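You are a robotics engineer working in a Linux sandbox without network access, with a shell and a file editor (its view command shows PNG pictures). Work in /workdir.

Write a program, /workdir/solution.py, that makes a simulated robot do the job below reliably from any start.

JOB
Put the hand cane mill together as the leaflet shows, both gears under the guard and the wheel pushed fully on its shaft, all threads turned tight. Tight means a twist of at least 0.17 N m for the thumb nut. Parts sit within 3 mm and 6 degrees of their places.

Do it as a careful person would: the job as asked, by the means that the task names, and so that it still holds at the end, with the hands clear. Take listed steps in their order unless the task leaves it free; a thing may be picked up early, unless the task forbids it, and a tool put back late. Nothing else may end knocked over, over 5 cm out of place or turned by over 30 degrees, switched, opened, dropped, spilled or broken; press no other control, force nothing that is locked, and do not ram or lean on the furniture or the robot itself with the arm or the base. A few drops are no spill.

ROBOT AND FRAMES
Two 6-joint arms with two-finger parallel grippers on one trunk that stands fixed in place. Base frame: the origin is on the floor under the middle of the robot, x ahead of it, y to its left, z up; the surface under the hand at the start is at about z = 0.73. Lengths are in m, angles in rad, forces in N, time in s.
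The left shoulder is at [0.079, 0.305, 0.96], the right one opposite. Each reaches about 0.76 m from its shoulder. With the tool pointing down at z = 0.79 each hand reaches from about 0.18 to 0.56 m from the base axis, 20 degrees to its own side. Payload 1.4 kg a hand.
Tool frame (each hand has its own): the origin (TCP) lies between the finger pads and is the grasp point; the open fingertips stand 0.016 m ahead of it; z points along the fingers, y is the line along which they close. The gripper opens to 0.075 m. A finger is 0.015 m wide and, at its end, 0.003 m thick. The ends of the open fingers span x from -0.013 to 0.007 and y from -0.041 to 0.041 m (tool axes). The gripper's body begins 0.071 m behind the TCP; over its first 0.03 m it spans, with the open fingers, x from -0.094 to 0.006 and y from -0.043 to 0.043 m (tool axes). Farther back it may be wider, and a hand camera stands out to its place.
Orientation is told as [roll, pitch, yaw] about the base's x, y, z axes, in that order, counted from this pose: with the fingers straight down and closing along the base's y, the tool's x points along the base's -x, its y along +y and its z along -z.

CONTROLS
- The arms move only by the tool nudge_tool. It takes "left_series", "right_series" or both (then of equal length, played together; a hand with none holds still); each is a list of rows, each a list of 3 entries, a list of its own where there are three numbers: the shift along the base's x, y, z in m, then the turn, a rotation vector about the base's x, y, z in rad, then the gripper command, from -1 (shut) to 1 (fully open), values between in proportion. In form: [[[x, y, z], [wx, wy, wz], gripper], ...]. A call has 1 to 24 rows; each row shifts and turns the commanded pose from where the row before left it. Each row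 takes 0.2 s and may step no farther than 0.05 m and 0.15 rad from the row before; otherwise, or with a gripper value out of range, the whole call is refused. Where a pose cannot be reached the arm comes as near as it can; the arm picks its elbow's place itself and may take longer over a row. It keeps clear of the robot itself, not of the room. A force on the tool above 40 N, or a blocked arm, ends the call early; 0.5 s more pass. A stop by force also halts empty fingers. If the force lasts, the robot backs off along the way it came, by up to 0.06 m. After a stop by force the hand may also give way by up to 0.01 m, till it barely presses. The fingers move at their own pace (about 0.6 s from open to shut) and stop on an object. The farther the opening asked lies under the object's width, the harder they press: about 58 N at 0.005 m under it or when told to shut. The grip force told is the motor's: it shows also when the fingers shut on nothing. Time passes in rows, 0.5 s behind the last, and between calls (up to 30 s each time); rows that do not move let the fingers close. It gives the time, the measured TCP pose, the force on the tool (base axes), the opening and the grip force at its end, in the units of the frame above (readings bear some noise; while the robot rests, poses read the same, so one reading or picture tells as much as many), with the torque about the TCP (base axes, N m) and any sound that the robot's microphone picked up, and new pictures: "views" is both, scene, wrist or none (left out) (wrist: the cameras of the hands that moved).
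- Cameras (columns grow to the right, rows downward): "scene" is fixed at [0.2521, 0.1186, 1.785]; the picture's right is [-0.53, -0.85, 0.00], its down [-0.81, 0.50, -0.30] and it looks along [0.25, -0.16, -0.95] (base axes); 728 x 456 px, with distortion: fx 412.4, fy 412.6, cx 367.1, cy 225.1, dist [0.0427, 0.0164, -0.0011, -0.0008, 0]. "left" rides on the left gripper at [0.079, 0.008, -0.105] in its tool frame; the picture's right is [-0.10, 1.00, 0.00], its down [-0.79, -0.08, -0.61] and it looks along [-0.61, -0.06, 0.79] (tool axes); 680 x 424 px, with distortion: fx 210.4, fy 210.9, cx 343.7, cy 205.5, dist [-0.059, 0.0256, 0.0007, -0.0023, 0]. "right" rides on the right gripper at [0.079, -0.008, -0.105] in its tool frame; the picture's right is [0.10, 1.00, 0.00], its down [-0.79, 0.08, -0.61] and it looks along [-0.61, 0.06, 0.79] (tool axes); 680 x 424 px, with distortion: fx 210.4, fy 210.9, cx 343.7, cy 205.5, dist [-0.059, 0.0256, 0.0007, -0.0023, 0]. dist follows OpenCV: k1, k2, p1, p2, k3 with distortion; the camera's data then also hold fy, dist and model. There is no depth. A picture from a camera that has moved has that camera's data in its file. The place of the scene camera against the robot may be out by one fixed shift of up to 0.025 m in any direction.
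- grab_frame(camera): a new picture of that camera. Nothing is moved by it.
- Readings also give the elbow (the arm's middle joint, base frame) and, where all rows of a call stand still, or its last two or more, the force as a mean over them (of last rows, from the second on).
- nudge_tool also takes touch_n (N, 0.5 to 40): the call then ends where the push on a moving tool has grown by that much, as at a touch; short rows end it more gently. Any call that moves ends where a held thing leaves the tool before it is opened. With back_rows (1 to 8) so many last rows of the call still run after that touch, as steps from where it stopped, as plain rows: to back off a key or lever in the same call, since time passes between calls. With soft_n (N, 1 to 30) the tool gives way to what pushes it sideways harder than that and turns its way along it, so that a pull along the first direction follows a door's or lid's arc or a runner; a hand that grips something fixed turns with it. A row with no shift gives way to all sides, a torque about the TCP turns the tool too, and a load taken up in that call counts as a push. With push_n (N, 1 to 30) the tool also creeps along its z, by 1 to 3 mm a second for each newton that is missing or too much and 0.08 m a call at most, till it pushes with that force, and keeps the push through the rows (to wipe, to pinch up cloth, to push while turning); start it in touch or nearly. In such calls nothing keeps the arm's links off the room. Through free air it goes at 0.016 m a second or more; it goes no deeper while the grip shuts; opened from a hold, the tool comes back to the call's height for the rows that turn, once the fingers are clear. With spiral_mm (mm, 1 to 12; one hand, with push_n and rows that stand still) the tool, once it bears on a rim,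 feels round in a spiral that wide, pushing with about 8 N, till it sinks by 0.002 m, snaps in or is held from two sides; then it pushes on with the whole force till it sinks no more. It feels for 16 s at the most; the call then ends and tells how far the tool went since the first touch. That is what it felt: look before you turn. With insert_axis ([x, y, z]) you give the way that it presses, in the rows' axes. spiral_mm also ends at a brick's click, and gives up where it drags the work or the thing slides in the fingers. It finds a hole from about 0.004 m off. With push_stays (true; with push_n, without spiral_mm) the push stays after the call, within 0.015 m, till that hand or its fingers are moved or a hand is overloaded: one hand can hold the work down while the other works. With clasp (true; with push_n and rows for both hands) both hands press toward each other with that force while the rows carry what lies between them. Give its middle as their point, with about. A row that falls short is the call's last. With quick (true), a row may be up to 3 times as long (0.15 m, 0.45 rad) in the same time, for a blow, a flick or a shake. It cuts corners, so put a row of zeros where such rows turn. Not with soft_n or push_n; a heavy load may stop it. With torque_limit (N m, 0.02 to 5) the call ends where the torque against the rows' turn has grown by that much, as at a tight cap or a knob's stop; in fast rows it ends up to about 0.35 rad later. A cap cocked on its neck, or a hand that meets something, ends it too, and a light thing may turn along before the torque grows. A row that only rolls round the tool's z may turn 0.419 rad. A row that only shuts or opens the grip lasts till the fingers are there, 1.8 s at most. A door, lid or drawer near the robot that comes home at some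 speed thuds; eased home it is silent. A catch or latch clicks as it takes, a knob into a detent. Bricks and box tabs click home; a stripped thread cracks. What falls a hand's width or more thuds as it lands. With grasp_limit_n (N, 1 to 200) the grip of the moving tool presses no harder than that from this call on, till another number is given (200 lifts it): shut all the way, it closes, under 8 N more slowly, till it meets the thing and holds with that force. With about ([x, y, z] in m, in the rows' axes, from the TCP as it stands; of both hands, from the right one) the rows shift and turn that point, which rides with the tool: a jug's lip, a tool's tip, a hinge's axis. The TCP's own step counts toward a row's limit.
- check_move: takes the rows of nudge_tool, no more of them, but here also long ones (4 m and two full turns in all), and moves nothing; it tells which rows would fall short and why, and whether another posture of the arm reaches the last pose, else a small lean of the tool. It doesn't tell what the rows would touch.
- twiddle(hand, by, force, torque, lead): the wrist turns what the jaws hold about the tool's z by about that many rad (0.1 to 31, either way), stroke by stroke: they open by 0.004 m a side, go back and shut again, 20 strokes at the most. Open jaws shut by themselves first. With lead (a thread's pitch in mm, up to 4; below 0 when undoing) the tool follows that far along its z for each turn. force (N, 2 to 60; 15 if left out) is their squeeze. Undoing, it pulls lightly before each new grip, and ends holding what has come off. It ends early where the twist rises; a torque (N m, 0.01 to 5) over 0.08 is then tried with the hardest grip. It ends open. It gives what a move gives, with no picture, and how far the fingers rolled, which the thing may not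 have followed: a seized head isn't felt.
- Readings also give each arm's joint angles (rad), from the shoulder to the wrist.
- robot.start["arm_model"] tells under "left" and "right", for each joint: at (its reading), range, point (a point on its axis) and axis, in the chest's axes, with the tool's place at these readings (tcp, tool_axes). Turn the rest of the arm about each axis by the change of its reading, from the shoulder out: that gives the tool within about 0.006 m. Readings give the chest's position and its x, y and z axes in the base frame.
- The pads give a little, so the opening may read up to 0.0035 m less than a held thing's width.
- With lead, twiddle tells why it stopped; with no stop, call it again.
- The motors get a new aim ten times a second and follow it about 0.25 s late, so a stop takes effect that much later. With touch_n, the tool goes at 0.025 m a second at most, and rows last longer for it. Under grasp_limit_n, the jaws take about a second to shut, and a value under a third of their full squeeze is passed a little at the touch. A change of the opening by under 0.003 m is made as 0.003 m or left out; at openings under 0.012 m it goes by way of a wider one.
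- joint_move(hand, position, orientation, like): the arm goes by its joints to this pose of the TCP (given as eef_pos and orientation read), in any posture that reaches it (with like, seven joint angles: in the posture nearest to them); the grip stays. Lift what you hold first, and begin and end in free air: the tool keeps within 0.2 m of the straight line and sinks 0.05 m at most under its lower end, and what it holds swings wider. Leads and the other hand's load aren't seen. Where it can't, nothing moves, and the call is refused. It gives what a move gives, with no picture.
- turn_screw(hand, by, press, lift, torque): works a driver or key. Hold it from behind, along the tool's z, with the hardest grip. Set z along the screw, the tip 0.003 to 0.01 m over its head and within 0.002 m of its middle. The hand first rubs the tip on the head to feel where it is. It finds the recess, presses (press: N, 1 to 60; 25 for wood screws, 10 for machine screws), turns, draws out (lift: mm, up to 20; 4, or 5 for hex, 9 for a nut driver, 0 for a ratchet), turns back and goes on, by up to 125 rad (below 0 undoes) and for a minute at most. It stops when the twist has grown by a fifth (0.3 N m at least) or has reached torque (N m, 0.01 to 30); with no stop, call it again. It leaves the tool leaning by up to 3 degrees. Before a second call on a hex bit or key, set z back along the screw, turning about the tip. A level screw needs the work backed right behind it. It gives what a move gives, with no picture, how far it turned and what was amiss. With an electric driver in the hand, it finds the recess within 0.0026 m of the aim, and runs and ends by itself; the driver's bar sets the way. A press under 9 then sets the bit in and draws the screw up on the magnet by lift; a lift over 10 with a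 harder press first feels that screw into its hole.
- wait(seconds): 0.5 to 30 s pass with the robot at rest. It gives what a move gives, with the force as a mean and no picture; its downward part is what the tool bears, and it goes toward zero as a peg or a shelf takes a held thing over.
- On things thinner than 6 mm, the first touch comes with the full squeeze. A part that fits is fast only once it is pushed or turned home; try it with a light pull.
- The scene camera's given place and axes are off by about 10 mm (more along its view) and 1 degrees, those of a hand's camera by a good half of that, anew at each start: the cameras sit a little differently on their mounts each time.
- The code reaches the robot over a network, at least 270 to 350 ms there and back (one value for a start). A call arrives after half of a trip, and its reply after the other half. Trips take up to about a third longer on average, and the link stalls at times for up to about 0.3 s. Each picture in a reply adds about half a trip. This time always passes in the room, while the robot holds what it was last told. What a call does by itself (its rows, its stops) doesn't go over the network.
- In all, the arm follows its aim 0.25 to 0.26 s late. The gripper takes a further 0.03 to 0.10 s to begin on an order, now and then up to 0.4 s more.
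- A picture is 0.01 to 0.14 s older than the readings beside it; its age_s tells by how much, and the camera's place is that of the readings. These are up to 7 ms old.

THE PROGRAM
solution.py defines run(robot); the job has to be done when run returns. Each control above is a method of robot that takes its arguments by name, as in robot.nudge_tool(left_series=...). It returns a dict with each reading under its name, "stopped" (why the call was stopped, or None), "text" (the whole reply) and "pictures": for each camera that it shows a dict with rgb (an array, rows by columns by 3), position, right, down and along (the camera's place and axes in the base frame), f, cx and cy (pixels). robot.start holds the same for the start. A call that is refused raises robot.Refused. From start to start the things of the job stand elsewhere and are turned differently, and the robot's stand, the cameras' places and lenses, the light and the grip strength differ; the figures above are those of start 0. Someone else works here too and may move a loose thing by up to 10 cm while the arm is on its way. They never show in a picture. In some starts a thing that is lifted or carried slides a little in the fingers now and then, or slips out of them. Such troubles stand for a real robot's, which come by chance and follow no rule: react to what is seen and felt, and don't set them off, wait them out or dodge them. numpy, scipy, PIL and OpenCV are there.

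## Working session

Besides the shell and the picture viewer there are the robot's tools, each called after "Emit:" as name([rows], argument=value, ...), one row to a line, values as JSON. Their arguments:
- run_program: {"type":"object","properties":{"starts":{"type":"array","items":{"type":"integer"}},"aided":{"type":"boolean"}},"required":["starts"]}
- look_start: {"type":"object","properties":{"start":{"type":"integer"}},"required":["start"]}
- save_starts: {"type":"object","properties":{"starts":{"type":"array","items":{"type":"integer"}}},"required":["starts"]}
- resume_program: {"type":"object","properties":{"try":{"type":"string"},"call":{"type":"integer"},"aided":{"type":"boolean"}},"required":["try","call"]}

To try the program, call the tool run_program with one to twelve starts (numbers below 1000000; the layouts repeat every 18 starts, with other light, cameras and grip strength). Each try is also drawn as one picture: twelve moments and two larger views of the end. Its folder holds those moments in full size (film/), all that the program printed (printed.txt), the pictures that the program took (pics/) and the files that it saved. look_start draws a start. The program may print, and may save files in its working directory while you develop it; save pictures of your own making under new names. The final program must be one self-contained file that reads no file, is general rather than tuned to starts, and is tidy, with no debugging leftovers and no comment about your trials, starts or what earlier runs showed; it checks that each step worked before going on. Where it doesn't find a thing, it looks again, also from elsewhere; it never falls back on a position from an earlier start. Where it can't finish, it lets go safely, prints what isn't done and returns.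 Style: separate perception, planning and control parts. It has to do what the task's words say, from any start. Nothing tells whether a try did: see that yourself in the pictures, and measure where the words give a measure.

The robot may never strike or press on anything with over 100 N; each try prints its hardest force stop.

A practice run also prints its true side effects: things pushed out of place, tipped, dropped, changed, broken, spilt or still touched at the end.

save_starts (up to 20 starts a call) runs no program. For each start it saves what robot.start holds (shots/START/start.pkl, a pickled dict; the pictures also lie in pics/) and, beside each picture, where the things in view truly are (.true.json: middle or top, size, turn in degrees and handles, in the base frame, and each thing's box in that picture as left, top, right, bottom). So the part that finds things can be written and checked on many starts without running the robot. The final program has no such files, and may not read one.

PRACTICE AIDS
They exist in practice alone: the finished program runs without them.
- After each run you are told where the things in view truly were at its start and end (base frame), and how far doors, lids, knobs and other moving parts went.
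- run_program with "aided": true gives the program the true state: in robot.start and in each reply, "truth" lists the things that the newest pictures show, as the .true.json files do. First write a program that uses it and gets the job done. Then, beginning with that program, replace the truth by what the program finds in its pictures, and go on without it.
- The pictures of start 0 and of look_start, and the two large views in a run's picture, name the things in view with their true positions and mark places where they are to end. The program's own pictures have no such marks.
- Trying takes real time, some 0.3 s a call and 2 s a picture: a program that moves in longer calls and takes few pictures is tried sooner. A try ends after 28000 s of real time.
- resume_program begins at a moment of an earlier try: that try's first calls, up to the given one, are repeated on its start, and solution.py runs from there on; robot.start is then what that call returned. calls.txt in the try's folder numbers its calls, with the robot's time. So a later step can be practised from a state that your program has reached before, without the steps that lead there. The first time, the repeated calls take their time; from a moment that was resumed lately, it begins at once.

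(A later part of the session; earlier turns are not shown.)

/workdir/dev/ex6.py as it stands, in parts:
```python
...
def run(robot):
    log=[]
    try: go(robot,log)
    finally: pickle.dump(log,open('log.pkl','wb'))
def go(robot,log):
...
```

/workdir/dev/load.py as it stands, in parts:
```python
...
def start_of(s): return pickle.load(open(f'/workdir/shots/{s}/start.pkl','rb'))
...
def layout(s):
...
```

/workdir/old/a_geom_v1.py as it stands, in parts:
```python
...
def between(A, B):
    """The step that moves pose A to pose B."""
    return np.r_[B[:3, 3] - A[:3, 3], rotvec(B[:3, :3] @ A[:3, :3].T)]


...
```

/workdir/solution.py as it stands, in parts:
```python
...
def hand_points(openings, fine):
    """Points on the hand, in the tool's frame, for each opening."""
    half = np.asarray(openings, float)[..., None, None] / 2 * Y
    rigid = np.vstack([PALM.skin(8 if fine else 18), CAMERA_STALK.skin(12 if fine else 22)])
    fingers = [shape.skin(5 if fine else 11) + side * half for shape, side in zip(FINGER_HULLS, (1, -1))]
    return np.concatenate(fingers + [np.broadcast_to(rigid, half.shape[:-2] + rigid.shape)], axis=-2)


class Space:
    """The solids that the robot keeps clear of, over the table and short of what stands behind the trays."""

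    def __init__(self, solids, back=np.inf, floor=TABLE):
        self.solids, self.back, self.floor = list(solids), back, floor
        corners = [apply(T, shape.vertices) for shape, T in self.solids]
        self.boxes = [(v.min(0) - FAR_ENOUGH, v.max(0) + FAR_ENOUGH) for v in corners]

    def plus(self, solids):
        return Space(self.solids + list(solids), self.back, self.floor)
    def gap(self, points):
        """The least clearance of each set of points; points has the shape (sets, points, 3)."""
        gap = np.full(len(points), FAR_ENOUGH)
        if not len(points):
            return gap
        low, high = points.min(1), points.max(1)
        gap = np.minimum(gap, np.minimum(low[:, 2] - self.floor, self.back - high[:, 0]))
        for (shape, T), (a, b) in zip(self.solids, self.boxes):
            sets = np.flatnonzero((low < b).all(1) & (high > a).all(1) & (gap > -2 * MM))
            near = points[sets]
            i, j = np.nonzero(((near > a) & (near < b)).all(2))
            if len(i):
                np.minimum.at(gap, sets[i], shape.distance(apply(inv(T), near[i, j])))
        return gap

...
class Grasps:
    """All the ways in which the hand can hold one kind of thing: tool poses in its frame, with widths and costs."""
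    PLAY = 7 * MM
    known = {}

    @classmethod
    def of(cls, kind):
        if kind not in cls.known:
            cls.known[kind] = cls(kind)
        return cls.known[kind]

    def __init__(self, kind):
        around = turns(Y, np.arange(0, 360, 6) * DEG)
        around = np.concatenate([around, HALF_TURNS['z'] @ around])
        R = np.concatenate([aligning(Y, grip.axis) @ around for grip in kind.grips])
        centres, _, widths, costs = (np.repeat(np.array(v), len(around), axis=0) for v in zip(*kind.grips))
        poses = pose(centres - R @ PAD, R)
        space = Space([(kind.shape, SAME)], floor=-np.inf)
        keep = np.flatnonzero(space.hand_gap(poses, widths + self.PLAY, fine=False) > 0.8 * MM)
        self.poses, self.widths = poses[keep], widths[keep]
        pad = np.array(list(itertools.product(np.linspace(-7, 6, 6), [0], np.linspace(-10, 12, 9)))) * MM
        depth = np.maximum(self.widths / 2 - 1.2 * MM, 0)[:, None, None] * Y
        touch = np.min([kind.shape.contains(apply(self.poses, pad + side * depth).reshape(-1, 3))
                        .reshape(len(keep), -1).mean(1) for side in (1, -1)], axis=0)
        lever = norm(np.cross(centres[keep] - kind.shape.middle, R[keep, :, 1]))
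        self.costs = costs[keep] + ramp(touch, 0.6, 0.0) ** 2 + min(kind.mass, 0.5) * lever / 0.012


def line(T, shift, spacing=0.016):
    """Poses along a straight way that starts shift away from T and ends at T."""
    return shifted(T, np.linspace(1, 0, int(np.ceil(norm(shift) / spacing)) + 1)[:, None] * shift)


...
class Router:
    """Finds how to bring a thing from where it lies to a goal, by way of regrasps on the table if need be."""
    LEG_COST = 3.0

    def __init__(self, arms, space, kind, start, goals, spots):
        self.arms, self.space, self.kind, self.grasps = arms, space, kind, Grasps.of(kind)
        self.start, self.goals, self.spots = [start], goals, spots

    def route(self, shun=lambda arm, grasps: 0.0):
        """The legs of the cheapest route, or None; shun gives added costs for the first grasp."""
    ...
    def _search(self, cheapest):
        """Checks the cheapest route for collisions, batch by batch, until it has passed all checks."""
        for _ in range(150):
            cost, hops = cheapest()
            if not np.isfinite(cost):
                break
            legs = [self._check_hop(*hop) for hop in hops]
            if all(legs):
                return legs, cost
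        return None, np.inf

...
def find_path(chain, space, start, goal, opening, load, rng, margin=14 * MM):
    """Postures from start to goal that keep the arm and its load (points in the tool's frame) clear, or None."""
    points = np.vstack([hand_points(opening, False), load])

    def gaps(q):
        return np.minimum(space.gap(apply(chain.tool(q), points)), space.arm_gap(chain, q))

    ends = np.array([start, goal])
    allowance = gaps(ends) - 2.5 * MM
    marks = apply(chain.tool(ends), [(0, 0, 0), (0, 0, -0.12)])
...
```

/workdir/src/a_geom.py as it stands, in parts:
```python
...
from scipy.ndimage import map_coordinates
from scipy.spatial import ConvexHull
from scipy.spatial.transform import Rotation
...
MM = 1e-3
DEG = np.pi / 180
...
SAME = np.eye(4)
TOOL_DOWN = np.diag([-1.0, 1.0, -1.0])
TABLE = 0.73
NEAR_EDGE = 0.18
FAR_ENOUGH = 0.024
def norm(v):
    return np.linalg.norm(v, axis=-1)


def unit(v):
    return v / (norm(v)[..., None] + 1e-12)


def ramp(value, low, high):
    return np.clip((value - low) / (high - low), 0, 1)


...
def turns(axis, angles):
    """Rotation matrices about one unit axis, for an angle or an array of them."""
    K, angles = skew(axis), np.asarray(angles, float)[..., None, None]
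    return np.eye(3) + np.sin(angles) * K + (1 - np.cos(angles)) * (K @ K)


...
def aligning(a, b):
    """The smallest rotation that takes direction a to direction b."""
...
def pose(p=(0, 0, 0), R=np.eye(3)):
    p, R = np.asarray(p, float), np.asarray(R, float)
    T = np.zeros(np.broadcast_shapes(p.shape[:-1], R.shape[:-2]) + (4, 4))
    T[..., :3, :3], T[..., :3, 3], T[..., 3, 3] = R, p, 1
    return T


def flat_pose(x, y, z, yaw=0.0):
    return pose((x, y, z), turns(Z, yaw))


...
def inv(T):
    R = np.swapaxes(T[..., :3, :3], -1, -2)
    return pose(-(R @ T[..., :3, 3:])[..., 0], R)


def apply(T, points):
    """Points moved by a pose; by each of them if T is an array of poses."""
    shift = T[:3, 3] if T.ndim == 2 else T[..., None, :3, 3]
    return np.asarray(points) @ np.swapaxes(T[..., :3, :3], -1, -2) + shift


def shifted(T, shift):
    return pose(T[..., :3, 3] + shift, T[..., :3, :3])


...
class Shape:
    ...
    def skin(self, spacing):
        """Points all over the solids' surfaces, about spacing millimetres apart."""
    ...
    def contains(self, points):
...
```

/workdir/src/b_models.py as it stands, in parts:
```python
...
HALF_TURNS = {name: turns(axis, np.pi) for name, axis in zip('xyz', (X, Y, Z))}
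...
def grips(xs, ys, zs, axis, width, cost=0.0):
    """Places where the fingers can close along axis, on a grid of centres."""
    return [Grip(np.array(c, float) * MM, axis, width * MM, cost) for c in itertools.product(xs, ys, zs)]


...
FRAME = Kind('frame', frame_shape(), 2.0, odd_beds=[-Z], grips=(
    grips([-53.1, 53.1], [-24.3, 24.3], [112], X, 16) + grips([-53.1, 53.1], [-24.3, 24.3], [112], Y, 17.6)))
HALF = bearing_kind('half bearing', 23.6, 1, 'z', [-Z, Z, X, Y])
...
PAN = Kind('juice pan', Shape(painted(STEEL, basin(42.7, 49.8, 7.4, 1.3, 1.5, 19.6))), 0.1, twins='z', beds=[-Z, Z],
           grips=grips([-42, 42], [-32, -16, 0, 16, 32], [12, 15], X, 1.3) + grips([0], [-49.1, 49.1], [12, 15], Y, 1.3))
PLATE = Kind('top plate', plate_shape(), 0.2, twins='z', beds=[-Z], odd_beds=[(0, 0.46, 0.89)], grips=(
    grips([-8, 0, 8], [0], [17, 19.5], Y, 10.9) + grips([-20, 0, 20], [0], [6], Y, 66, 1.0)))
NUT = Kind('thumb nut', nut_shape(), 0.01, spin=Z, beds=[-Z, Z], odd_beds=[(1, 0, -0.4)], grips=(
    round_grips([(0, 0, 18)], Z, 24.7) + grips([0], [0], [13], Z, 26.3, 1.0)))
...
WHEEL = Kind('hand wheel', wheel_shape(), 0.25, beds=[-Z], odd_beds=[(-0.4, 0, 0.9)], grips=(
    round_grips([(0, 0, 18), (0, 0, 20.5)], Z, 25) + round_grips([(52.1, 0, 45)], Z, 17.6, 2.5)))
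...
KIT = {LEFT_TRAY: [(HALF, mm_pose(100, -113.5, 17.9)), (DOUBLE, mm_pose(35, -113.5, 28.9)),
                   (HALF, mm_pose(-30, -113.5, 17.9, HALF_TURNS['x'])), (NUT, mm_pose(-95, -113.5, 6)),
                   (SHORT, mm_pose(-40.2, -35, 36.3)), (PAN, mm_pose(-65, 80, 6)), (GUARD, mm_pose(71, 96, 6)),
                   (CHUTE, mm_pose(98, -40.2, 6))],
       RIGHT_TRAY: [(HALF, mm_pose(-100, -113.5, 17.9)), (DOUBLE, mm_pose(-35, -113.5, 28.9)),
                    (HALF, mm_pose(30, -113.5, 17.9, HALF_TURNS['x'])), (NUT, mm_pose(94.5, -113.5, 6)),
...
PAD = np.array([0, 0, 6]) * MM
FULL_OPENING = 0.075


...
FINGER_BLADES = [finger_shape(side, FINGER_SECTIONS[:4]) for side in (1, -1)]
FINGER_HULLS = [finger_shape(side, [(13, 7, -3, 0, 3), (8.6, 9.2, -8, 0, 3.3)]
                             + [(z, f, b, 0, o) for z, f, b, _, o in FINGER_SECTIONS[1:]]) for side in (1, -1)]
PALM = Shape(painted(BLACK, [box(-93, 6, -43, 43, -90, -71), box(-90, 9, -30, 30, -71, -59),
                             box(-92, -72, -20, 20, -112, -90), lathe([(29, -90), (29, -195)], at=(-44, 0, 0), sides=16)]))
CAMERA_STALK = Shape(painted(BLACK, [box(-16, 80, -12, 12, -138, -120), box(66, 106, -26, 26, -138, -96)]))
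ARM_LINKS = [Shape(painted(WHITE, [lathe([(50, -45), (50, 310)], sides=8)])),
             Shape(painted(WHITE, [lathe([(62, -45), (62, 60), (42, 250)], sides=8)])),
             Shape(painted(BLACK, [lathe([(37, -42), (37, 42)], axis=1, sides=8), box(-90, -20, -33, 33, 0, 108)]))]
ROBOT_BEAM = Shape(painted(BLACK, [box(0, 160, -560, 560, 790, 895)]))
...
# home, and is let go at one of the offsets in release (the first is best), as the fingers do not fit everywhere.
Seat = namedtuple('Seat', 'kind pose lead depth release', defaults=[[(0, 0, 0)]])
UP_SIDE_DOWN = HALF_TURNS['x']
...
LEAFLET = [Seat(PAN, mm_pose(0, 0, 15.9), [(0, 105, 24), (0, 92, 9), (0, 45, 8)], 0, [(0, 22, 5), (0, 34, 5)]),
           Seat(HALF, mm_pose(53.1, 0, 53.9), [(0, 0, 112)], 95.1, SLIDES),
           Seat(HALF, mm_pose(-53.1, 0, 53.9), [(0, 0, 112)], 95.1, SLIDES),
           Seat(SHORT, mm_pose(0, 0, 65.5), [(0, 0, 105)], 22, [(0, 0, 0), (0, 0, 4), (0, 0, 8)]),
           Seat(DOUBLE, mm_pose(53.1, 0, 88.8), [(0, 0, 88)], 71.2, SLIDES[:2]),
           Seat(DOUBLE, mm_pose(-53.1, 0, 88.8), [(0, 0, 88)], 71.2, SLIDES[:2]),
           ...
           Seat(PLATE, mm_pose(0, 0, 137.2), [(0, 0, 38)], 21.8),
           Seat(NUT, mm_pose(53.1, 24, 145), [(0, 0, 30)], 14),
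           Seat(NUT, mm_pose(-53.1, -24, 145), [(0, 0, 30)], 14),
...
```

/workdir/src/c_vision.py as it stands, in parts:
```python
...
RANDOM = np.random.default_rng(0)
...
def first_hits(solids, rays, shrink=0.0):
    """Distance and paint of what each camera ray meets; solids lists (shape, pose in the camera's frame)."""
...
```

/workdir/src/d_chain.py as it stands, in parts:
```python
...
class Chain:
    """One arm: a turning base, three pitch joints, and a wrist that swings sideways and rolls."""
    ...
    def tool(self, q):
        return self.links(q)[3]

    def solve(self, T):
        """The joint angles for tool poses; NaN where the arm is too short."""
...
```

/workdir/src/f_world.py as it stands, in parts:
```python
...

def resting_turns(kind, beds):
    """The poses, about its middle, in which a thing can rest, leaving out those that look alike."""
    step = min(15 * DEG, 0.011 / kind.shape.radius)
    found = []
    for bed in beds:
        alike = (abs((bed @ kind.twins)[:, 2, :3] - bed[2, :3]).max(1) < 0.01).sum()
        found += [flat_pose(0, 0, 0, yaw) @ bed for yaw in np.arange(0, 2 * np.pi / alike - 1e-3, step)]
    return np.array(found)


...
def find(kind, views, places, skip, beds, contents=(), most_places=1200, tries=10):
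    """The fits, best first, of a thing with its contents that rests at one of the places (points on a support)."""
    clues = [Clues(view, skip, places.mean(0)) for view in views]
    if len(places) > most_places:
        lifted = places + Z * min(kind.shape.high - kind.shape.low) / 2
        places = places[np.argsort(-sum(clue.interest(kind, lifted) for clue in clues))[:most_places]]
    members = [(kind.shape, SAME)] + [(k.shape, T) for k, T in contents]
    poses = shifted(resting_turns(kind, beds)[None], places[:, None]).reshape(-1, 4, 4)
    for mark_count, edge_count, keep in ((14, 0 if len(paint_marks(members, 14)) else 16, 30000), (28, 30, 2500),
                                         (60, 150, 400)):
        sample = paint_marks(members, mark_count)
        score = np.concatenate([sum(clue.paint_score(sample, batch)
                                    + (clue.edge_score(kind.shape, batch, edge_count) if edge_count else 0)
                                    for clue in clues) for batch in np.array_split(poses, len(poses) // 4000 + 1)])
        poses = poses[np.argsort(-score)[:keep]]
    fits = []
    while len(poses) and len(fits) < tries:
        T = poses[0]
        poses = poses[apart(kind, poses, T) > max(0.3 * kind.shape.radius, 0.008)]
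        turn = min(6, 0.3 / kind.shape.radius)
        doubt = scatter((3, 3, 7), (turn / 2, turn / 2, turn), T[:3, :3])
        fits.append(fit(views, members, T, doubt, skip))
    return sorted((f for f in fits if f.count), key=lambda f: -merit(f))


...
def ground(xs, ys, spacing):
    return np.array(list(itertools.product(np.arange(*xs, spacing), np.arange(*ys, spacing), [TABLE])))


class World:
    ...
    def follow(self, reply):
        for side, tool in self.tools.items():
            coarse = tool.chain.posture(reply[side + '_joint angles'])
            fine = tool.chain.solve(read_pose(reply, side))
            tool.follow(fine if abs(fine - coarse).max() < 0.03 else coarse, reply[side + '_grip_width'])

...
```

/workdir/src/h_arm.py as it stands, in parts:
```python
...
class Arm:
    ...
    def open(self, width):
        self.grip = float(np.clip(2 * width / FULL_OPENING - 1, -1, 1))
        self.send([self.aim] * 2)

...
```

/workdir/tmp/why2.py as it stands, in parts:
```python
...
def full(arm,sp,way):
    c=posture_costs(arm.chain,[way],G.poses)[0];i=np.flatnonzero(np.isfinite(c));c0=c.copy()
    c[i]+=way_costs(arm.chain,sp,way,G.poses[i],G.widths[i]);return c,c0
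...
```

```bash
cd /workdir && python - <<'E'
import re
def sub(f,a,b,n=1):
    s=open(f).read();assert a in s,(f,a);open(f,'w').write(s.replace(a,b,n))
sub('src/a_geom.py','from scipy.spatial import ConvexHull','from scipy.spatial import ConvexHull, cKDTree')
sub('src/b_models.py','[(13, 7, -3, 0, 3),','[(15, 7, -3, 0, 3),')
sub('src/b_models.py',"""Seat = namedtuple('Seat', 'kind pose lead depth release', defaults=[[(0, 0, 0)]])""",
"""Seat = namedtuple('Seat', 'kind pose lead depth release', defaults=[[(0, 0, 0)]])""")
E
cat > src/g_planner.py <<'E'


# ======================================================================================
# Planning: free space
# ======================================================================================
def hand_points(openings, fine):
    """Points on the hand, in the tool's frame, for each opening."""
    half = np.asarray(openings, float)[..., None, None] / 2 * Y
    rigid = np.vstack([PALM.skin(8 if fine else 18), CAMERA_STALK.skin(12 if fine else 22)])
    fingers = [shape.skin(5 if fine else 11) + side * half for shape, side in zip(FINGER_HULLS, (1, -1))]
    return np.concatenate(fingers + [np.broadcast_to(rigid, half.shape[:-2] + rigid.shape)], axis=-2)


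class Space:
    """The solids that the robot keeps clear of, over the table and short of what stands behind the trays."""

    def __init__(self, solids, back=np.inf, floor=TABLE):
        self.solids, self.back, self.floor = list(solids), back, floor
        corners = [apply(T, shape.vertices) for shape, T in self.solids]
        self.boxes = [(v.min(0) - FAR_ENOUGH, v.max(0) + FAR_ENOUGH) for v in corners]

    def plus(self, solids):
        return Space(self.solids + list(solids), self.back, self.floor)

    def gap(self, points):
        """The least clearance of each set of points; points has the shape (sets, points, 3)."""
        gap = np.full(len(points), FAR_ENOUGH)
        if not len(points):
            return gap
        low, high = points.min(1), points.max(1)
        gap = np.minimum(gap, np.minimum(low[:, 2] - self.floor, self.back - high[:, 0]))
        for (shape, T), (a, b) in zip(self.solids, self.boxes):
            sets = np.flatnonzero((low < b).all(1) & (high > a).all(1) & (gap > -2 * MM))
            near = points[sets]
            i, j = np.nonzero(((near > a) & (near < b)).all(2))
            if len(i):
                np.minimum.at(gap, sets[i], shape.distance(apply(inv(T), near[i, j])))
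        return gap

    def hand_gap(self, tools, openings, fine=True):
        openings = np.broadcast_to(openings, len(tools))
        return np.concatenate([np.zeros(0)] + [
            self.gap(apply(tools[i:i + 200], hand_points(openings[i:i + 200], fine))) for i in range(0, len(tools), 200)])

    def arm_gap(self, chain, q):
        links = chain.links(q)
        return self.gap(np.concatenate([apply(links[k], ARM_LINKS[k].skin(28)) for k in (1, 2)], axis=1))


class Ground:
    """The bare table top between the trays' outer edges, as a map of distances from what stands on it."""
    CELL = 2 * MM
    CORNER = np.array([0.1, -0.9])

    def __init__(self, space, trays):
        edges = np.vstack([apply(tray.pose, tray.kind.shape.vertices) for tray in trays])[:, 1]
        (x0, y0), (x1, y1) = self._cells(np.array([[NEAR_EDGE, edges.min() + 0.02], [space.back, edges.max() - 0.02]]))
        bare = np.zeros((900, 450), np.uint8)
        bare[y0:y1, x0:x1] = 1
        for shape, T in space.solids:
            corners = apply(T, shape.vertices)
            if corners[:, 2].min() < TABLE + 0.04:
                cv2.fillConvexPoly(bare, cv2.convexHull(self._cells(corners)), 0)
        self.distances = self.CELL * (cv2.distanceTransform(bare, cv2.DIST_L2, 5)
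                                      - cv2.distanceTransform(1 - bare, cv2.DIST_L2, 5))

    def _cells(self, points):
        return np.clip(np.round((points[..., :2] - self.CORNER) / self.CELL), 0, [449, 899]).astype(np.int32)

    def room(self, points):
        cells = self._cells(points)
        return self.distances[cells[..., 1], cells[..., 0]]

    def spots(self, radius, count=10):
        """Well spread places with room for a thing of that radius and for the fingers."""
        grid = ground((NEAR_EDGE, 0.62), (-0.5, 0.51), 0.01)
        grid = grid[self.room(grid) > radius + 0.016]
        spots, apart = [], np.full(len(grid), 0.11)
        while len(spots) < count and apart.max(initial=0) > 0.04:
            spots.append(grid[np.argmax(apart - 0.15 * norm((grid - (0.34, 0, TABLE)) * (2, 0.6, 0)))])
            apart = np.minimum(apart, norm(grid - spots[-1]))
        return spots


def line(T, shift, spacing=0.016):
    """Poses along a straight way that starts shift away from T and ends at T."""
    return shifted(T, np.linspace(1, 0, int(np.ceil(norm(shift) / spacing)) + 1)[:, None] * shift)


def posture_line(q0, q1, spacing=0.035):
    return q0 + np.linspace(0, 1, int(abs(q1 - q0).max() / spacing) + 2)[:, None] * (q1 - q0)


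def find_path(chain, space, start, goal, opening, load, margin=16 * MM):
    """Postures from start to goal that keep the arm and its load (points in the tool's frame) clear, or None."""
    points = np.vstack([hand_points(opening, False), load])

    def gaps(q):
        return np.minimum(space.gap(apply(chain.tool(q), points)), space.arm_gap(chain, q))

    ends = np.array([start, goal])
    allowance = gaps(ends) - 2.5 * MM
    marks = apply(chain.tool(ends), [(0, 0, 0), (0, 0, -0.12)])

    def free(a, b):
        q = posture_line(a, b)
        away = norm(apply(chain.tool(q), [(0, 0, 0), (0, 0, -0.12)])[:, None] - marks).min(2)
        need = np.minimum((allowance + 0.25 * np.maximum(away - 6 * MM, 0)).min(1), margin)
        return all((gaps(q[k::3]) >= need[k::3]).all() for k in (1, 2, 0))

    if free(start, goal):
        return [start, goal]
    raise_arm = np.array([0, -1.0, 0.35, 0.65, 0, 0])
    trees = [[[start]], [[goal]]]
    for attempt in range(400):
        side = attempt % 2
        level = min(attempt / 40, 1.0)
        branch = trees[side][0 if attempt < 30 else RANDOM.integers(len(trees[side]))]
        via = (branch[-1] + (ends[1 - side] - branch[-1]) * RANDOM.choice([0, 0.15, 0.3, 0.5])
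               + raise_arm * RANDOM.uniform(0.06, 0.25 + 0.5 * level)
               + RANDOM.standard_normal(6) * RANDOM.uniform(0, 0.4) * level ** 2)
        via = np.clip(via, chain.low + 5 * DEG, chain.high - 5 * DEG)
        if not free(branch[-1], via):
            continue
        trees[side].append(branch + [via])
        for other in sorted(trees[1 - side], key=lambda b: len(b) + norm(b[-1] - via))[:4]:
            if free(via, other[-1]):
                path = branch + [via] + other[::-1]
                return path[::-1] if side else path
    return None


def way_out(chain, space, T, openings, back=Z):
    """The opening, and the straight shift between T and the free air, with which the empty hand is clearest."""
    options = []
    steps = np.arange(0, 0.15, 0.008)
    for direction in (back, -T[:3, 2], unit(back - T[:3, 2]), Z):
        tools = shifted(T, steps[:, None] * direction)
        within = np.cumprod(chain.room(chain.solve(tools)).min(1) > 3 * DEG).sum()
        for opening in openings if within > 3 else ():
            gaps = space.hand_gap(tools[:within], opening)
            end = 3 + np.argmax(np.minimum(gaps[3:], 13 * MM) - 0.02 * abs(steps[3:within] - 0.04))
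            least = np.minimum(gaps[:end + 1], 6 * MM)
            options.append((least.min() + 0.3 * least.mean() + 0.2 * min(gaps[end], 13 * MM) - 0.004 * steps[end]
                            - 1e-5 * len(options), opening, steps[end] * direction))
    return max(options, key=lambda option: option[0])[1:] if options else (openings[-1], np.zeros(3))


def viewpoints(arms, space, point, standoff, used=()):
    """Yields arms with free tool poses, best first, whose cameras have a clear and new view of the point."""
    azimuth, tilt, roll, far = np.array(list(itertools.product(
        np.arange(0, 360, 20) * DEG, np.arange(5, 70, 10) * DEG, np.arange(0, 360, 30) * DEG, (1, 1.4, 1.9, 2.6)))).T
    R = turns(Z, azimuth) @ turns(Y, -tilt) @ TOOL_DOWN @ turns(Z, roll)
    tools = pose(point - R[:, :, 2] * (standoff * far)[:, None], R)
    eyes = apply(tools, [EYE])[:, 0]
    rays = unit(point - eyes)
    worth = 1.5 * np.log(far) + ramp(-rays[:, 2], 0.8, 0.4) + sum(2 * ramp(rays @ ray, 0.75, 1) for ray in used)
    postures = [arm.chain.solve(tools) for arm in arms]
    costs = np.array([worth + arm.chain.strain(q) + 0.15 * np.nan_to_num(norm(q - arm.tool.q))
                      for arm, q in zip(arms, postures)])
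    for a, k in zip(*np.unravel_index(np.argsort(costs, axis=None)[:600], costs.shape)):
        if (np.isfinite(costs[a, k]) and space.hand_gap(tools[k:k + 1], FULL_OPENING, False)[0] > 20 * MM
                and space.arm_gap(arms[a].chain, postures[a][k:k + 1])[0] > 20 * MM):
            solids = [(shape, shifted(T, -eyes[k])) for shape, T in space.solids]
            if first_hits(solids, rays[k:k + 1])[0][0] > norm(point - eyes[k]) - 0.03:
                yield arms[a], tools[k]


# ======================================================================================
# Planning: grasps and regrasps
# ======================================================================================
class Grasps:
    """All the ways in which the hand can hold one kind of thing: tool poses in its frame, with widths and costs.

    They are sorted into families: grasps that are the same but for a symmetry of the thing.
    """
    known = {}

    @classmethod
    def of(cls, kind):
        if kind not in cls.known:
            cls.known[kind] = cls(kind)
        return cls.known[kind]

    def __init__(self, kind):
        around = turns(Y, np.arange(0, 360, 6) * DEG)
        around = np.concatenate([around, HALF_TURNS['z'] @ around])
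        R = np.concatenate([aligning(Y, grip.axis) @ around for grip in kind.grips])
        centres, _, widths, costs = (np.repeat(np.array(v), len(around), axis=0) for v in zip(*kind.grips))
        poses = pose(centres - R @ PAD, R)
        keep = np.flatnonzero(Space([(kind.shape, SAME)], floor=-np.inf).hand_gap(poses, ajar(widths), False) > 0.8 * MM)
        family = self._families(kind, poses[keep])
        keep = keep[np.argsort(family)]
        self.family = np.unique(np.sort(family), return_inverse=True)[1]
        self.starts = np.flatnonzero(np.diff(self.family, prepend=-1))
        self.poses, self.widths = poses[keep], widths[keep]
        pad = np.array(list(itertools.product(np.linspace(-7, 6, 6), [0], np.linspace(-10, 12, 9)))) * MM
        depth = np.maximum(self.widths / 2 - 1.2 * MM, 0)[:, None, None] * Y
        touch = np.min([kind.shape.contains(apply(self.poses, pad + side * depth).reshape(-1, 3))
                        .reshape(len(keep), -1).mean(1) for side in (1, -1)], axis=0)
        lever = norm(np.cross(centres[keep] - kind.shape.middle, R[keep, :, 1]))
        self.costs = costs[keep] + ramp(touch, 0.6, 0.0) ** 2 + min(kind.mass, 0.5) * lever / 0.012

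    @staticmethod
    def _families(kind, poses):
        def features(T):
            return (T[:, :3] * [1, 1, 1, 30]).reshape(len(T), -1)

        tree, family = cKDTree(features(poses)), np.arange(len(poses))
        for twin in kind.twins:
            distance, index = tree.query(features(twin @ poses), distance_upper_bound=0.02)
            family = np.where(np.isfinite(distance), np.minimum(family, index), family)
        return family

    def by_family(self, costs):
        return np.minimum.reduceat(costs, self.starts, axis=-1)


def ajar(width):
    """The least opening with which the fingers pass a thing of that width."""
    return np.clip(width + 7 * MM, 12.5 * MM, FULL_OPENING)


def clearance_cost(gap):
    return np.where(gap > 0.8 * MM, 3 * ramp(gap, 7 * MM, 0) ** 2 + 0.3 * ramp(gap, 15 * MM, 0), np.inf)


def posture_costs(chain, way, grasps):
    """Strain of the arm on a way of a thing with each grasp; inf where it cannot follow."""
    cost = np.full(len(grasps), np.inf)
    downward = -grasps[:, :3, 2] @ way[-1, 2, :3]
    left = np.flatnonzero(downward > -0.15)
    q = chain.solve(way[-1] @ grasps[left])
    strain = chain.strain(q)
    left, q, strain = (v[np.isfinite(strain)] for v in (left, q, strain))
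    far = chain.solve(way[0] @ grasps[left])
    cost[left] = np.where(abs(far - q).max(-1) < 1.2, np.maximum(strain, chain.strain(far)), np.inf)
    return cost + 0.3 * ramp(downward, 0.9, 0.0)


def way_gaps(chain, space, kind, way, grasps, widths):
    """The hand's clearance along a way of a thing, if it can also get out from where the way ends."""
    openings, ends = ajar(widths), way[-1] @ grasps
    gap = space.hand_gap(ends, openings, fine=False)
    for k, T in enumerate(way[::-1]):
        left = np.flatnonzero(gap > 0)
        tools = T @ grasps[left]
        gap[left] = np.minimum(gap[left], space.hand_gap(tools, openings[left]))
        if k in (0, len(way) - 1):
            gap[left] = np.minimum(gap[left], space.arm_gap(chain, chain.solve(tools)) - 6 * MM)
    space, shut_in = space.plus([(kind.shape, way[-1])]), gap > 0
    for directions in (np.tile(way_back(way), (len(ends), 1)), -ends[:, :3, 2]):
        left = np.flatnonzero(shut_in)
        for distance in (0.032, 0.02, 0.01):
            left = left[space.hand_gap(shifted(ends[left], distance * directions[left]), openings[left], False) > 0.5 * MM]
        shut_in[left] = False
    return np.where(shut_in, -1, gap)


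def way_back(way):
    return unit(way[-2, :3, 3] - way[-1, :3, 3])


# A goal is a way of a thing to where it is let go. rest is where it belongs in the frame, if the goal is a seat.
Goal = namedtuple('Goal', 'way cost rest lean', defaults=[0.0, None, np.pi])
Leg = namedtuple('Leg', 'arm grasp width goal')


def seat_goals(seat, frame, rests):
    goals = []
    for rest, (k, release) in itertools.product(rests, enumerate(seat.release)):
        corners = np.array(seat.lead + [release], float) * MM
        way = [line(shifted(rest, b), a - b)[:-1] for a, b in zip(corners, corners[1:])]
        goals.append(Goal(frame @ np.concatenate(way + [shifted(rest, corners[-1:])]), 0.5 * k, rest, seat.lean * DEG))
    return goals


def table_goals(kind, spots):
    """Ways to set a thing down; those on which it would stand tall and tippy cost more."""
    goals = []
    for bed in kind.beds:
        corners = apply(bed, kind.shape.vertices)
        feet = corners[corners[:, 2] < 0.3 * MM, :2]
        tippy = ramp(corners[:, 2].max() / (np.ptp(feet, axis=0).min() + MM), 2, 6)
        goals += [Goal(line(flat_pose(*spot, yaw * DEG) @ bed, 0.035 * Z), 0.7 * tippy)
                  for spot in spots for yaw in range(0, 360, 30)]
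    return goals


class Stops:
    """Goals of one thing, with the cost of each grasp there for each arm. Collisions are checked on demand."""

    def __init__(self, arms, space, kind, goals, added=0.0):
        self.arms, self.space, self.kind, self.goals, self.grasps = arms, space, kind, goals, Grasps.of(kind)
        poses, levels = self.grasps.poses, {}
        self.costs = np.full((len(arms), len(goals), len(poses)), np.inf, np.float32)
        for j, goal in enumerate(goals):
            T = goal.way[-1]
            key = tuple(T[2].round(5))
            if key not in levels:
                levels[key] = Space([]).hand_gap(T @ poses, self.grasps.widths, False) > 0.8 * MM
            usable = levels[key] & (-poses[:, :3, 2] @ (way_back(goal.way) @ T[:3, :3]) >= np.cos(goal.lean))
            for a, arm in enumerate(arms):
                self.costs[a, j, usable] = posture_costs(arm.chain, goal.way, poses[usable]) + goal.cost
        self.costs += self.grasps.costs / 2 + added
        self.checked = np.zeros(self.costs.shape, bool)
        self.best = self.grasps.by_family(self.costs)

    def member(self, a, j, family):
        members = np.flatnonzero(self.grasps.family == family)
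        return members[self.costs[a, j, members].argmin()]

    def confirm(self, a, j, family, elsewhere):
        """Whether the family's best grasp is known to be free. If not, checks a batch of the most promising."""
        if self.checked[a, j, self.member(a, j, family)]:
            return True
        total = np.where(self.checked[a, j], np.inf, self.costs[a, j] + elsewhere[self.grasps.family])
        batch = np.argsort(total)[:min(16 + self.checked[a, j].sum(), np.isfinite(total).sum())]
        self.costs[a, j, batch] += clearance_cost(way_gaps(self.arms[a].chain, self.space, self.kind, self.goals[j].way,
                                                           self.grasps.poses[batch], self.grasps.widths[batch]))
        self.checked[a, j, batch] = True
        self.best[a, j] = self.grasps.by_family(self.costs[a, j])
        return False


class Router:
    """Finds how to bring a thing from where it lies to a goal, by way of regrasps on the table if need be."""
    LEG_COST = 3.0

    def __init__(self, arms, space, kind, start, goals, spots, shunned=0.0):
        self.arms, self.space, self.kind, self.spots = arms, space, kind, spots
        self.first = Stops(arms, space, kind, [Goal(line(start, 0.04 * Z))], shunned)
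        self.last = Stops(arms, space, kind, goals)

    def first_leg(self):
        """The first leg of the cheapest route, or None."""
        cost, hops = self._search(self._direct)
        if cost > 2 * self.LEG_COST and np.isfinite(self.first.best).any() and self.kind.beds and self.spots:
            self.between = Stops(self.arms, self.space, self.kind, table_goals(self.kind, self.spots))
            cost, hops = min((cost, hops), self._search(self._by_stopovers), key=lambda route: route[0])
        self.cost, self.hops = cost, hops
        if not hops:
            return None
        a, family, _, (stops, j) = hops[0]
        grasps, goal = stops.grasps, stops.goals[j]
        taken, left = self.first.member(a, 0, family), stops.member(a, j, family)
        twin = grasps.poses[left] @ inv(grasps.poses[taken])
        goal = goal._replace(way=goal.way @ twin, rest=None if goal.rest is None else goal.rest @ twin)
        return Leg(self.arms[a], grasps.poses[taken], grasps.widths[taken], goal)

    def _direct(self):
        total = self.first.best + self.last.best
        a, j, family = np.unravel_index(total.argmin(), total.shape)
        return total[a, j, family], [(a, family, (self.first, 0), (self.last, j))]

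    def _by_stopovers(self):
        table, finish = self.between.best, self.last.best.min(1)
        holding, trail, best = self.first.best[:, 0], [], (np.inf, [])
        for depth in (1, 2, 3):
            arrive = (holding[:, None] + table).transpose(1, 0, 2).reshape(table.shape[1], -1)
            regrasp = (arrive.min(1) + self.LEG_COST)[None, :, None] + table
            holding = regrasp.min(1)
            trail.append((arrive.argmin(1), regrasp.argmin(1)))
            total = holding + finish
            if total.min() < best[0]:
                a, family = np.unravel_index(total.argmin(), total.shape)
                target, hops = (self.last, self.last.best[a, :, family].argmin()), []
                for came_with, taken_from in trail[::-1]:
                    origin = (self.between, taken_from[a, family])
                    hops.append((a, family, origin, target))
                    target, (a, family) = origin, np.unravel_index(came_with[origin[1]], total.shape)
                best = total.min(), [(a, family, (self.first, 0), target)] + hops[::-1]
            if best[0] < (depth + 2) * self.LEG_COST:
                break
        return best

    @staticmethod
    def _search(cheapest):
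        """Checks the cheapest route for collisions, batch by batch, until it has passed all checks."""
        for _ in range(500):
            cost, hops = cheapest()
            if not np.isfinite(cost):
                break
            visits = [(a, family, here, there) for a, family, *ends in hops for here, there in (ends, ends[::-1])]
            visits.sort(key=lambda visit: len(visit[2][0].goals))
            if all(stops.confirm(a, j, family, other.best[a, k]) for a, family, (stops, j), (other, k) in visits):
                return cost, hops
        return np.inf, []


def reachable_goal(arm, space, kind, goals, grasp, width):
    """The best of the goals for a thing that is already in the hand, or None."""
    costs = np.array([goal.cost + posture_costs(arm.chain, goal.way, grasp[None])[0] for goal in goals])
    for j in np.argsort(costs)[:np.isfinite(costs).sum()]:
        goal = goals[j]
        if (-(goal.way[-1] @ grasp)[:3, 2] @ way_back(goal.way) > np.cos(min(goal.lean + 3 * DEG, np.pi))
                and way_gaps(arm.chain, space, kind, goal.way, grasp[None], np.array([width]))[0] > 0):
            return goal
    return None
E
python - <<'E'
def sub(f,a,b,n=1):
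    s=open(f).read();assert a in s,(f,a);open(f,'w').write(s.replace(a,b,n))
f='/workdir/src/b_models.py'
sub(f,"""Seat = namedtuple('Seat', 'kind pose lead depth release', defaults=[[(0, 0, 0)]])""","""Seat = namedtuple('Seat', 'kind pose lead depth release lean', defaults=[[(0, 0, 0)], 180])""")
sub(f,"[(0, 0, 30)], 14),","[(0, 0, 30)], 14, lean=2),",2)
sub(f,"FULL_OPENING = 0.075\n","EYE = np.array([79, 0, -105]) * MM\nFULL_OPENING = 0.075\n")
E
cat > tmp/site.py <<'E'
exec(open('dev/load.py').read())
st=start_of(3);A=namedtuple('A','side chain');B=namedtuple('B','kind pose')
arms=[A(s,Chain(st['arm_model'][s],pose(st['chest position'],np.array(st['chest axes']).T))) for s in('left','right')]
def site(parts,x,yaw):
    sp=Space([(k.shape,T) for k,T in parts],floor=-1);ys=np.array(sorted(np.arange(-.2,.2,.01),key=abs))
    pts=FRAME.shape.skin(10);pts=pts[pts[:,2]<.02]
    g=sp.gap(np.array([apply(flat_pose(x,y,TABLE,yaw*DEG),pts) for y in ys]))
    return ys[np.argmax(np.minimum(g,.015))]
def study(s,x,y,yaw,only=None,verbose=False):
    parts,_=layout(s);y=site(parts,x,yaw) if y is None else y;F=flat_pose(x,y,TABLE,yaw*DEG);fixed=[(FRAME.shape,F),(ROBOT_BEAM,SAME)];out=[];t00=time.time()
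    trays=[B(k,T) for k,T in parts if k in KIT]
    for seat in LEAFLET:
        k=seat.kind;c=[p for p in parts if p[0] is k and (k is not HALF or p[1][2,2]*seat.pose[2,2]>0)]
        c.sort(key=lambda p:p[1][1,3]*seat.pose[0,3]*-np.sin(yaw*DEG));p=c[0];parts=[o for o in parts if o is not p]
        if only is None or k in only:
            tw=SAME[None] if k is not WHEEL else pose(R=turns(Z,np.arange(6)*60*DEG+.4))
            sp=Space(fixed+[(a.shape,b) for a,b in parts],0.79)
            t=time.time();r=Router(arms,sp,k,p[1],seat_goals(seat,F,seat.pose@tw),Ground(sp,trays).spots(k.shape.radius));l=r.first_leg()
            out.append('%s%s%.1f'%(k.name.split()[0][:3],''.join('LR'[h[0]] for h in r.hops) or '-',r.cost))
            if verbose and l:
                for a,f,_,(S,j) in r.hops:
                    g=S.member(a,j,f);G=S.grasps.poses[g];T=S.goals[j].way[-1]@G;print('  ',k.name,'LR'[a],'w',S.grasps.widths[g],'g',G[:3,3]*1e3,G[:3,2],'end',T[:3,3],'z',T[:3,2],'q',(arms[a].chain.solve(T)/DEG).round(),j,round(time.time()-t,1))
        fixed.append((k.shape,F@seat.pose))
    print(s,x,round(y,2),yaw,' '.join(out),int(time.time()-t00),flush=True)
if __name__=='__main__': exec(sys.argv[1])
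E
python tmp/site.py "study(16,.34,None,-60,verbose=True)"
```

```text
   juice pan L w 0.0013000000000000002 g [ 42.   -20.01  19.46] [-0.    0.67 -0.74] end [ 0.28 -0.11  0.75] z [ 0.33 -0.58 -0.74] q [ 62.  41. 117. -19.  91.   1.] 7 4.4
   juice pan L w 0.0013000000000000002 g [-0.  49.1 21. ] [ 0. -0. -1.] end [0.41 0.14 0.77] z [ 0. -0. -1.] q [ 28.  45.  90.  44.  90. -32.] 1 4.4
   half bearing L w 0.022600000000000002 g [  0.   -13.01  11.26] [-0.    0.67 -0.74] end [0.36 0.05 0.81] z [ 0.58  0.33 -0.74] q [ 52.  31. 108.  34. 132.  79.] 3 1.6
   half bearing L w 0.022600000000000002 g [ 0.    7.75 12.67] [-0.    0.21 -0.98] end [0.32 0.15 0.81] z [ 0.18  0.1  -0.98] q [ 29.  17. 124.  33. 100.  58.] 3 1.1
   short roller L w 0.045 g [ 5.75 -2.93  5.08] [ 0.21  0.49 -0.85] end [0.34 0.09 0.81] z [ 0.53  0.06 -0.85] q [ 51.  24. 124.  14. 117. -17.] 2 3.1
   double bearing R w 0.022600000000000002 g [ 0.   -3.   23.05] [-0.    0.5  -0.87] end [0.36 0.05 0.84] z [ 0.43  0.25 -0.87] q [-51.  32.  97.  22.  80. -19.] 0 2.0
   double bearing L w 0.022600000000000002 g [ 0.   -1.25 23.72] [-0.    0.21 -0.98] end [0.31 0.15 0.84] z [ 0.18  0.1  -0.98] q [ 30.  12. 123.  39. 100.  60.] 0 1.1
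   long roller R w 0.045 g [ 1.25 -1.52  5.67] [-0.21  0.25 -0.94] end [0.34 0.1  0.85] z [ 0.12  0.31 -0.94] q [-58.  39.  83.  39.  94.  63.] 0 2.1
   half bearing R w 0.022600000000000002 g [ -0.    10.85 -12.51] [ 0.   -0.31  0.95] end [0.36 0.05 0.88] z [ 0.27  0.15 -0.95] q [-50.  37.  77.  49.  84. -19.] 1 0.6
   half bearing L w 0.022600000000000002 g [ -0.    10.85 -12.51] [ 0.   -0.31  0.95] end [0.3  0.14 0.88] z [ 0.27  0.15 -0.95] q [ 35.   5. 121.  46. 106.  64.] 1 0.6
   thumb nut R w 0.0247 g [ 0. -0. 24.] [-0.  0. -1.] end [ 0.34 -0.06  0.75] z [-0. -0. -1.] q [-37.  44.  97.  38.  90. -37.] 6 30.8
   thumb nut L w 0.0247 g [-0.  0. 24.] [ 0. -0. -1.] end [0.39 0.07 0.9 ] z [-0. -0. -1.] q [ 42.  30.  86.  65.  90. -93.] 0 30.8
   thumb nut L w 0.0247 g [-0.  0. 24.] [ 0. -0. -1.] end [0.29 0.13 0.9 ] z [-0. -0. -1.] q [ 44.   5. 118.  57.  90. -91.] 0 0.2
   feed chute L w 0.0352 g [ 0.   9.  74.2] [-0.    0.5  -0.87] end [0.49 0.19 0.76] z [-0.   -0.5  -0.87] q [-2. 54. 88. 39. 60. 88.] 72 2.0
   feed chute L w 0.0352 g [ 0.   -0.63 74.97] [-0.    0.1  -0.99] end [0.28 0.06 0.82] z [ 0.09  0.05 -0.99] q [ 58.  20. 121.  39.  96. -92.] 0 2.0
   gear guard L w 0.0116 g [ -2.4   -5.48 142.44] [-0.    0.91 -0.41] end [0.57 0.24 0.87] z [ 0.79  0.46 -0.41] q [ 18.  33. 111. -20. 133.  24.] 94 3.0
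   gear guard L w 0.062 g [ -3.53   0.   104.85] [ 0.59 -0.   -0.81] end [0.3  0.17 0.85] z [ 0.29 -0.51 -0.81] q [ 20.  -9. 148.  12.  68. -34.] 0 3.0
   hand wheel R w 0.025 g [-2.01  3.48 24.96] [ 0.33 -0.58 -0.74] end [0.39 0.02 0.85] z [-0.15  0.77 -0.62] q [-25.  43. 102.  18. 140. -82.] 1 1.2
16 0.34 0.1 -60 juiLL7.8 halL2.5 halL4.8 shoL5.1 douR0.8 douL0.8 lonR0.4 halR1.9 halL2.8 top-inf thuRL3.8 thuL0.9 feeLL3.7 geaLL6.7 hanR1.3 54
```

```bash
cd /workdir && python - <<'E'
def sub(f,a,b,n=1):
    s=open(f).read();assert a in s,(f,a);open(f,'w').write(s.replace(a,b,n))
sub('/workdir/src/b_models.py',"grips([-8, 0, 8], [0], [17, 19.5], Y, 10.9)","grips([-8, 0, 8], [0], [18.5, 20, 21.5], Y, 10.9)")
sub('/workdir/src/g_planner.py',"""        goals += [Goal(line(flat_pose(*spot, yaw * DEG) @ bed, 0.035 * Z), 0.7 * tippy)
                  for spot in spots for yaw in range(0, 360, 30)]""","""        goals += [Goal(line(shifted(T, spot), 0.035 * Z), 0.7 * tippy)
                  for spot in spots for T in resting_turns(kind, [bed], 30 * DEG)]""")
sub('/workdir/src/f_world.py',"""def resting_turns(kind, beds):
    \"\"\"The poses, about its middle, in which a thing can rest, leaving out those that look alike.\"\"\"
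    step = min(15 * DEG, 0.011 / kind.shape.radius)
""","""def resting_turns(kind, beds, step):
    \"\"\"The poses, about its middle, in which a thing can rest, leaving out those that look alike.\"\"\"
""")
sub('/workdir/src/f_world.py',"""    poses = shifted(resting_turns(kind, beds)[None], places[:, None]).reshape(-1, 4, 4)""","""    poses = resting_turns(kind, beds, min(15 * DEG, 0.011 / kind.shape.radius))
    poses = shifted(poses[None], places[:, None]).reshape(-1, 4, 4)""")
E
cat > tmp/p.py <<'E'
import cProfile,pstats
exec(open('tmp/site.py').read().replace("if __name__=='__main__'","if 0"))
cProfile.run("study(16,.34,None,-60,only=[PLATE,NUT,PAN],verbose=True)",'tmp/prof')
pstats.Stats('tmp/prof').sort_stats('cumtime').print_stats(22)
E
python tmp/p.py | cut -c1-170 | grep -v '^$'
```

```text
   juice pan L w 0.0013000000000000002 g [ 42.   -20.01  19.46] [-0.    0.67 -0.74] end [0.38 0.39 0.75] z [ 0.    0.67 -0.74] q [ -2.  34. 123.  21. 132.  87.] 18 2.2
   juice pan L w 0.0013000000000000002 g [-0.  49.1 21. ] [ 0. -0. -1.] end [0.41 0.14 0.77] z [ 0. -0. -1.] q [ 28.  45.  90.  44.  90. -32.] 1 2.2
   top plate R w 0.0109 g [ 3.53 -0.   24.85] [-0.59  0.   -0.81] end [0.34 0.1  0.89] z [-0.29  0.51 -0.81] q [-48.  42.  68.  57. 124.  69.] 0 0.4
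   thumb nut R w 0.0247 g [-0.  0. 24.] [ 0. -0. -1.] end [ 0.34 -0.06  0.75] z [ 0. -0. -1.] q [-37.  44.  97.  38.  90. -37.] 0 2.8
   thumb nut L w 0.0247 g [-0.  0. 24.] [ 0. -0. -1.] end [0.39 0.07 0.9 ] z [-0. -0. -1.] q [ 42.  30.  86.  65.  90. -93.] 0 2.8
   thumb nut L w 0.0247 g [-0.  0. 24.] [ 0. -0. -1.] end [0.29 0.13 0.9 ] z [-0. -0. -1.] q [ 44.   5. 118.  57.  90. -91.] 0 0.2
16 0.34 0.1 -60 juiLL7.8 topR0.5 thuRL3.8 thuL0.9 5
Sun Dec 27 00:19:23 2026    tmp/prof
         939407 function calls (939165 primitive calls) in 5.790 seconds
   Ordered by: cumulative time
   List reduced from 400 to 22 due to restriction <22>
   ncalls  tottime  percall  cumtime  percall filename:lineno(function)
        1    0.000    0.000    5.790    5.790 {built-in method builtins.exec}
        1    0.000    0.000    5.790    5.790 <string>:1(<module>)
        1    0.001    0.001    5.790    5.790 <string>:9(study)
     1355    0.020    0.000    4.593    0.003 /workdir/src/g_planner.py:40(hand_gap)
        4    0.000    0.000    4.373    1.093 /workdir/src/g_planner.py:335(first_leg)
     1061    0.885    0.001    4.025    0.004 /workdir/src/g_planner.py:25(gap)
        6    0.003    0.001    3.949    0.658 /workdir/src/g_planner.py:377(_search)
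  236/120    0.000    0.000    3.890    0.032 {built-in method builtins.all}
      467    0.001    0.000    3.890    0.008 /workdir/src/g_planner.py:386(<genexpr>)
      347    0.010    0.000    3.889    0.011 /workdir/src/g_planner.py:313(confirm)
      116    0.030    0.000    3.859    0.033 /workdir/src/g_planner.py:241(way_gaps)
    61826    1.918    0.000    1.918    0.000 {method 'reduce' of 'numpy.ufunc' objects}
       10    0.019    0.002    1.659    0.166 /workdir/src/g_planner.py:293(__init__)
        4    0.000    0.000    1.248    0.312 /workdir/src/g_planner.py:330(__init__)
       10    0.000    0.000    0.806    0.081 /workdir/src/g_planner.py:179(of)
        3    0.008    0.003    0.806    0.269 /workdir/src/g_planner.py:185(__init__)
     2362    0.060    0.000    0.666    0.000 /workdir/src/a_geom.py:273(distance)
    48693    0.027    0.000    0.666    0.000 {method 'all' of 'numpy.ndarray' objects}
     4867    0.004    0.000    0.643    0.000 {method 'max' of 'numpy.ndarray' objects}
     4644    0.005    0.000    0.605    0.000 {method 'min' of 'numpy.ndarray' objects}
```

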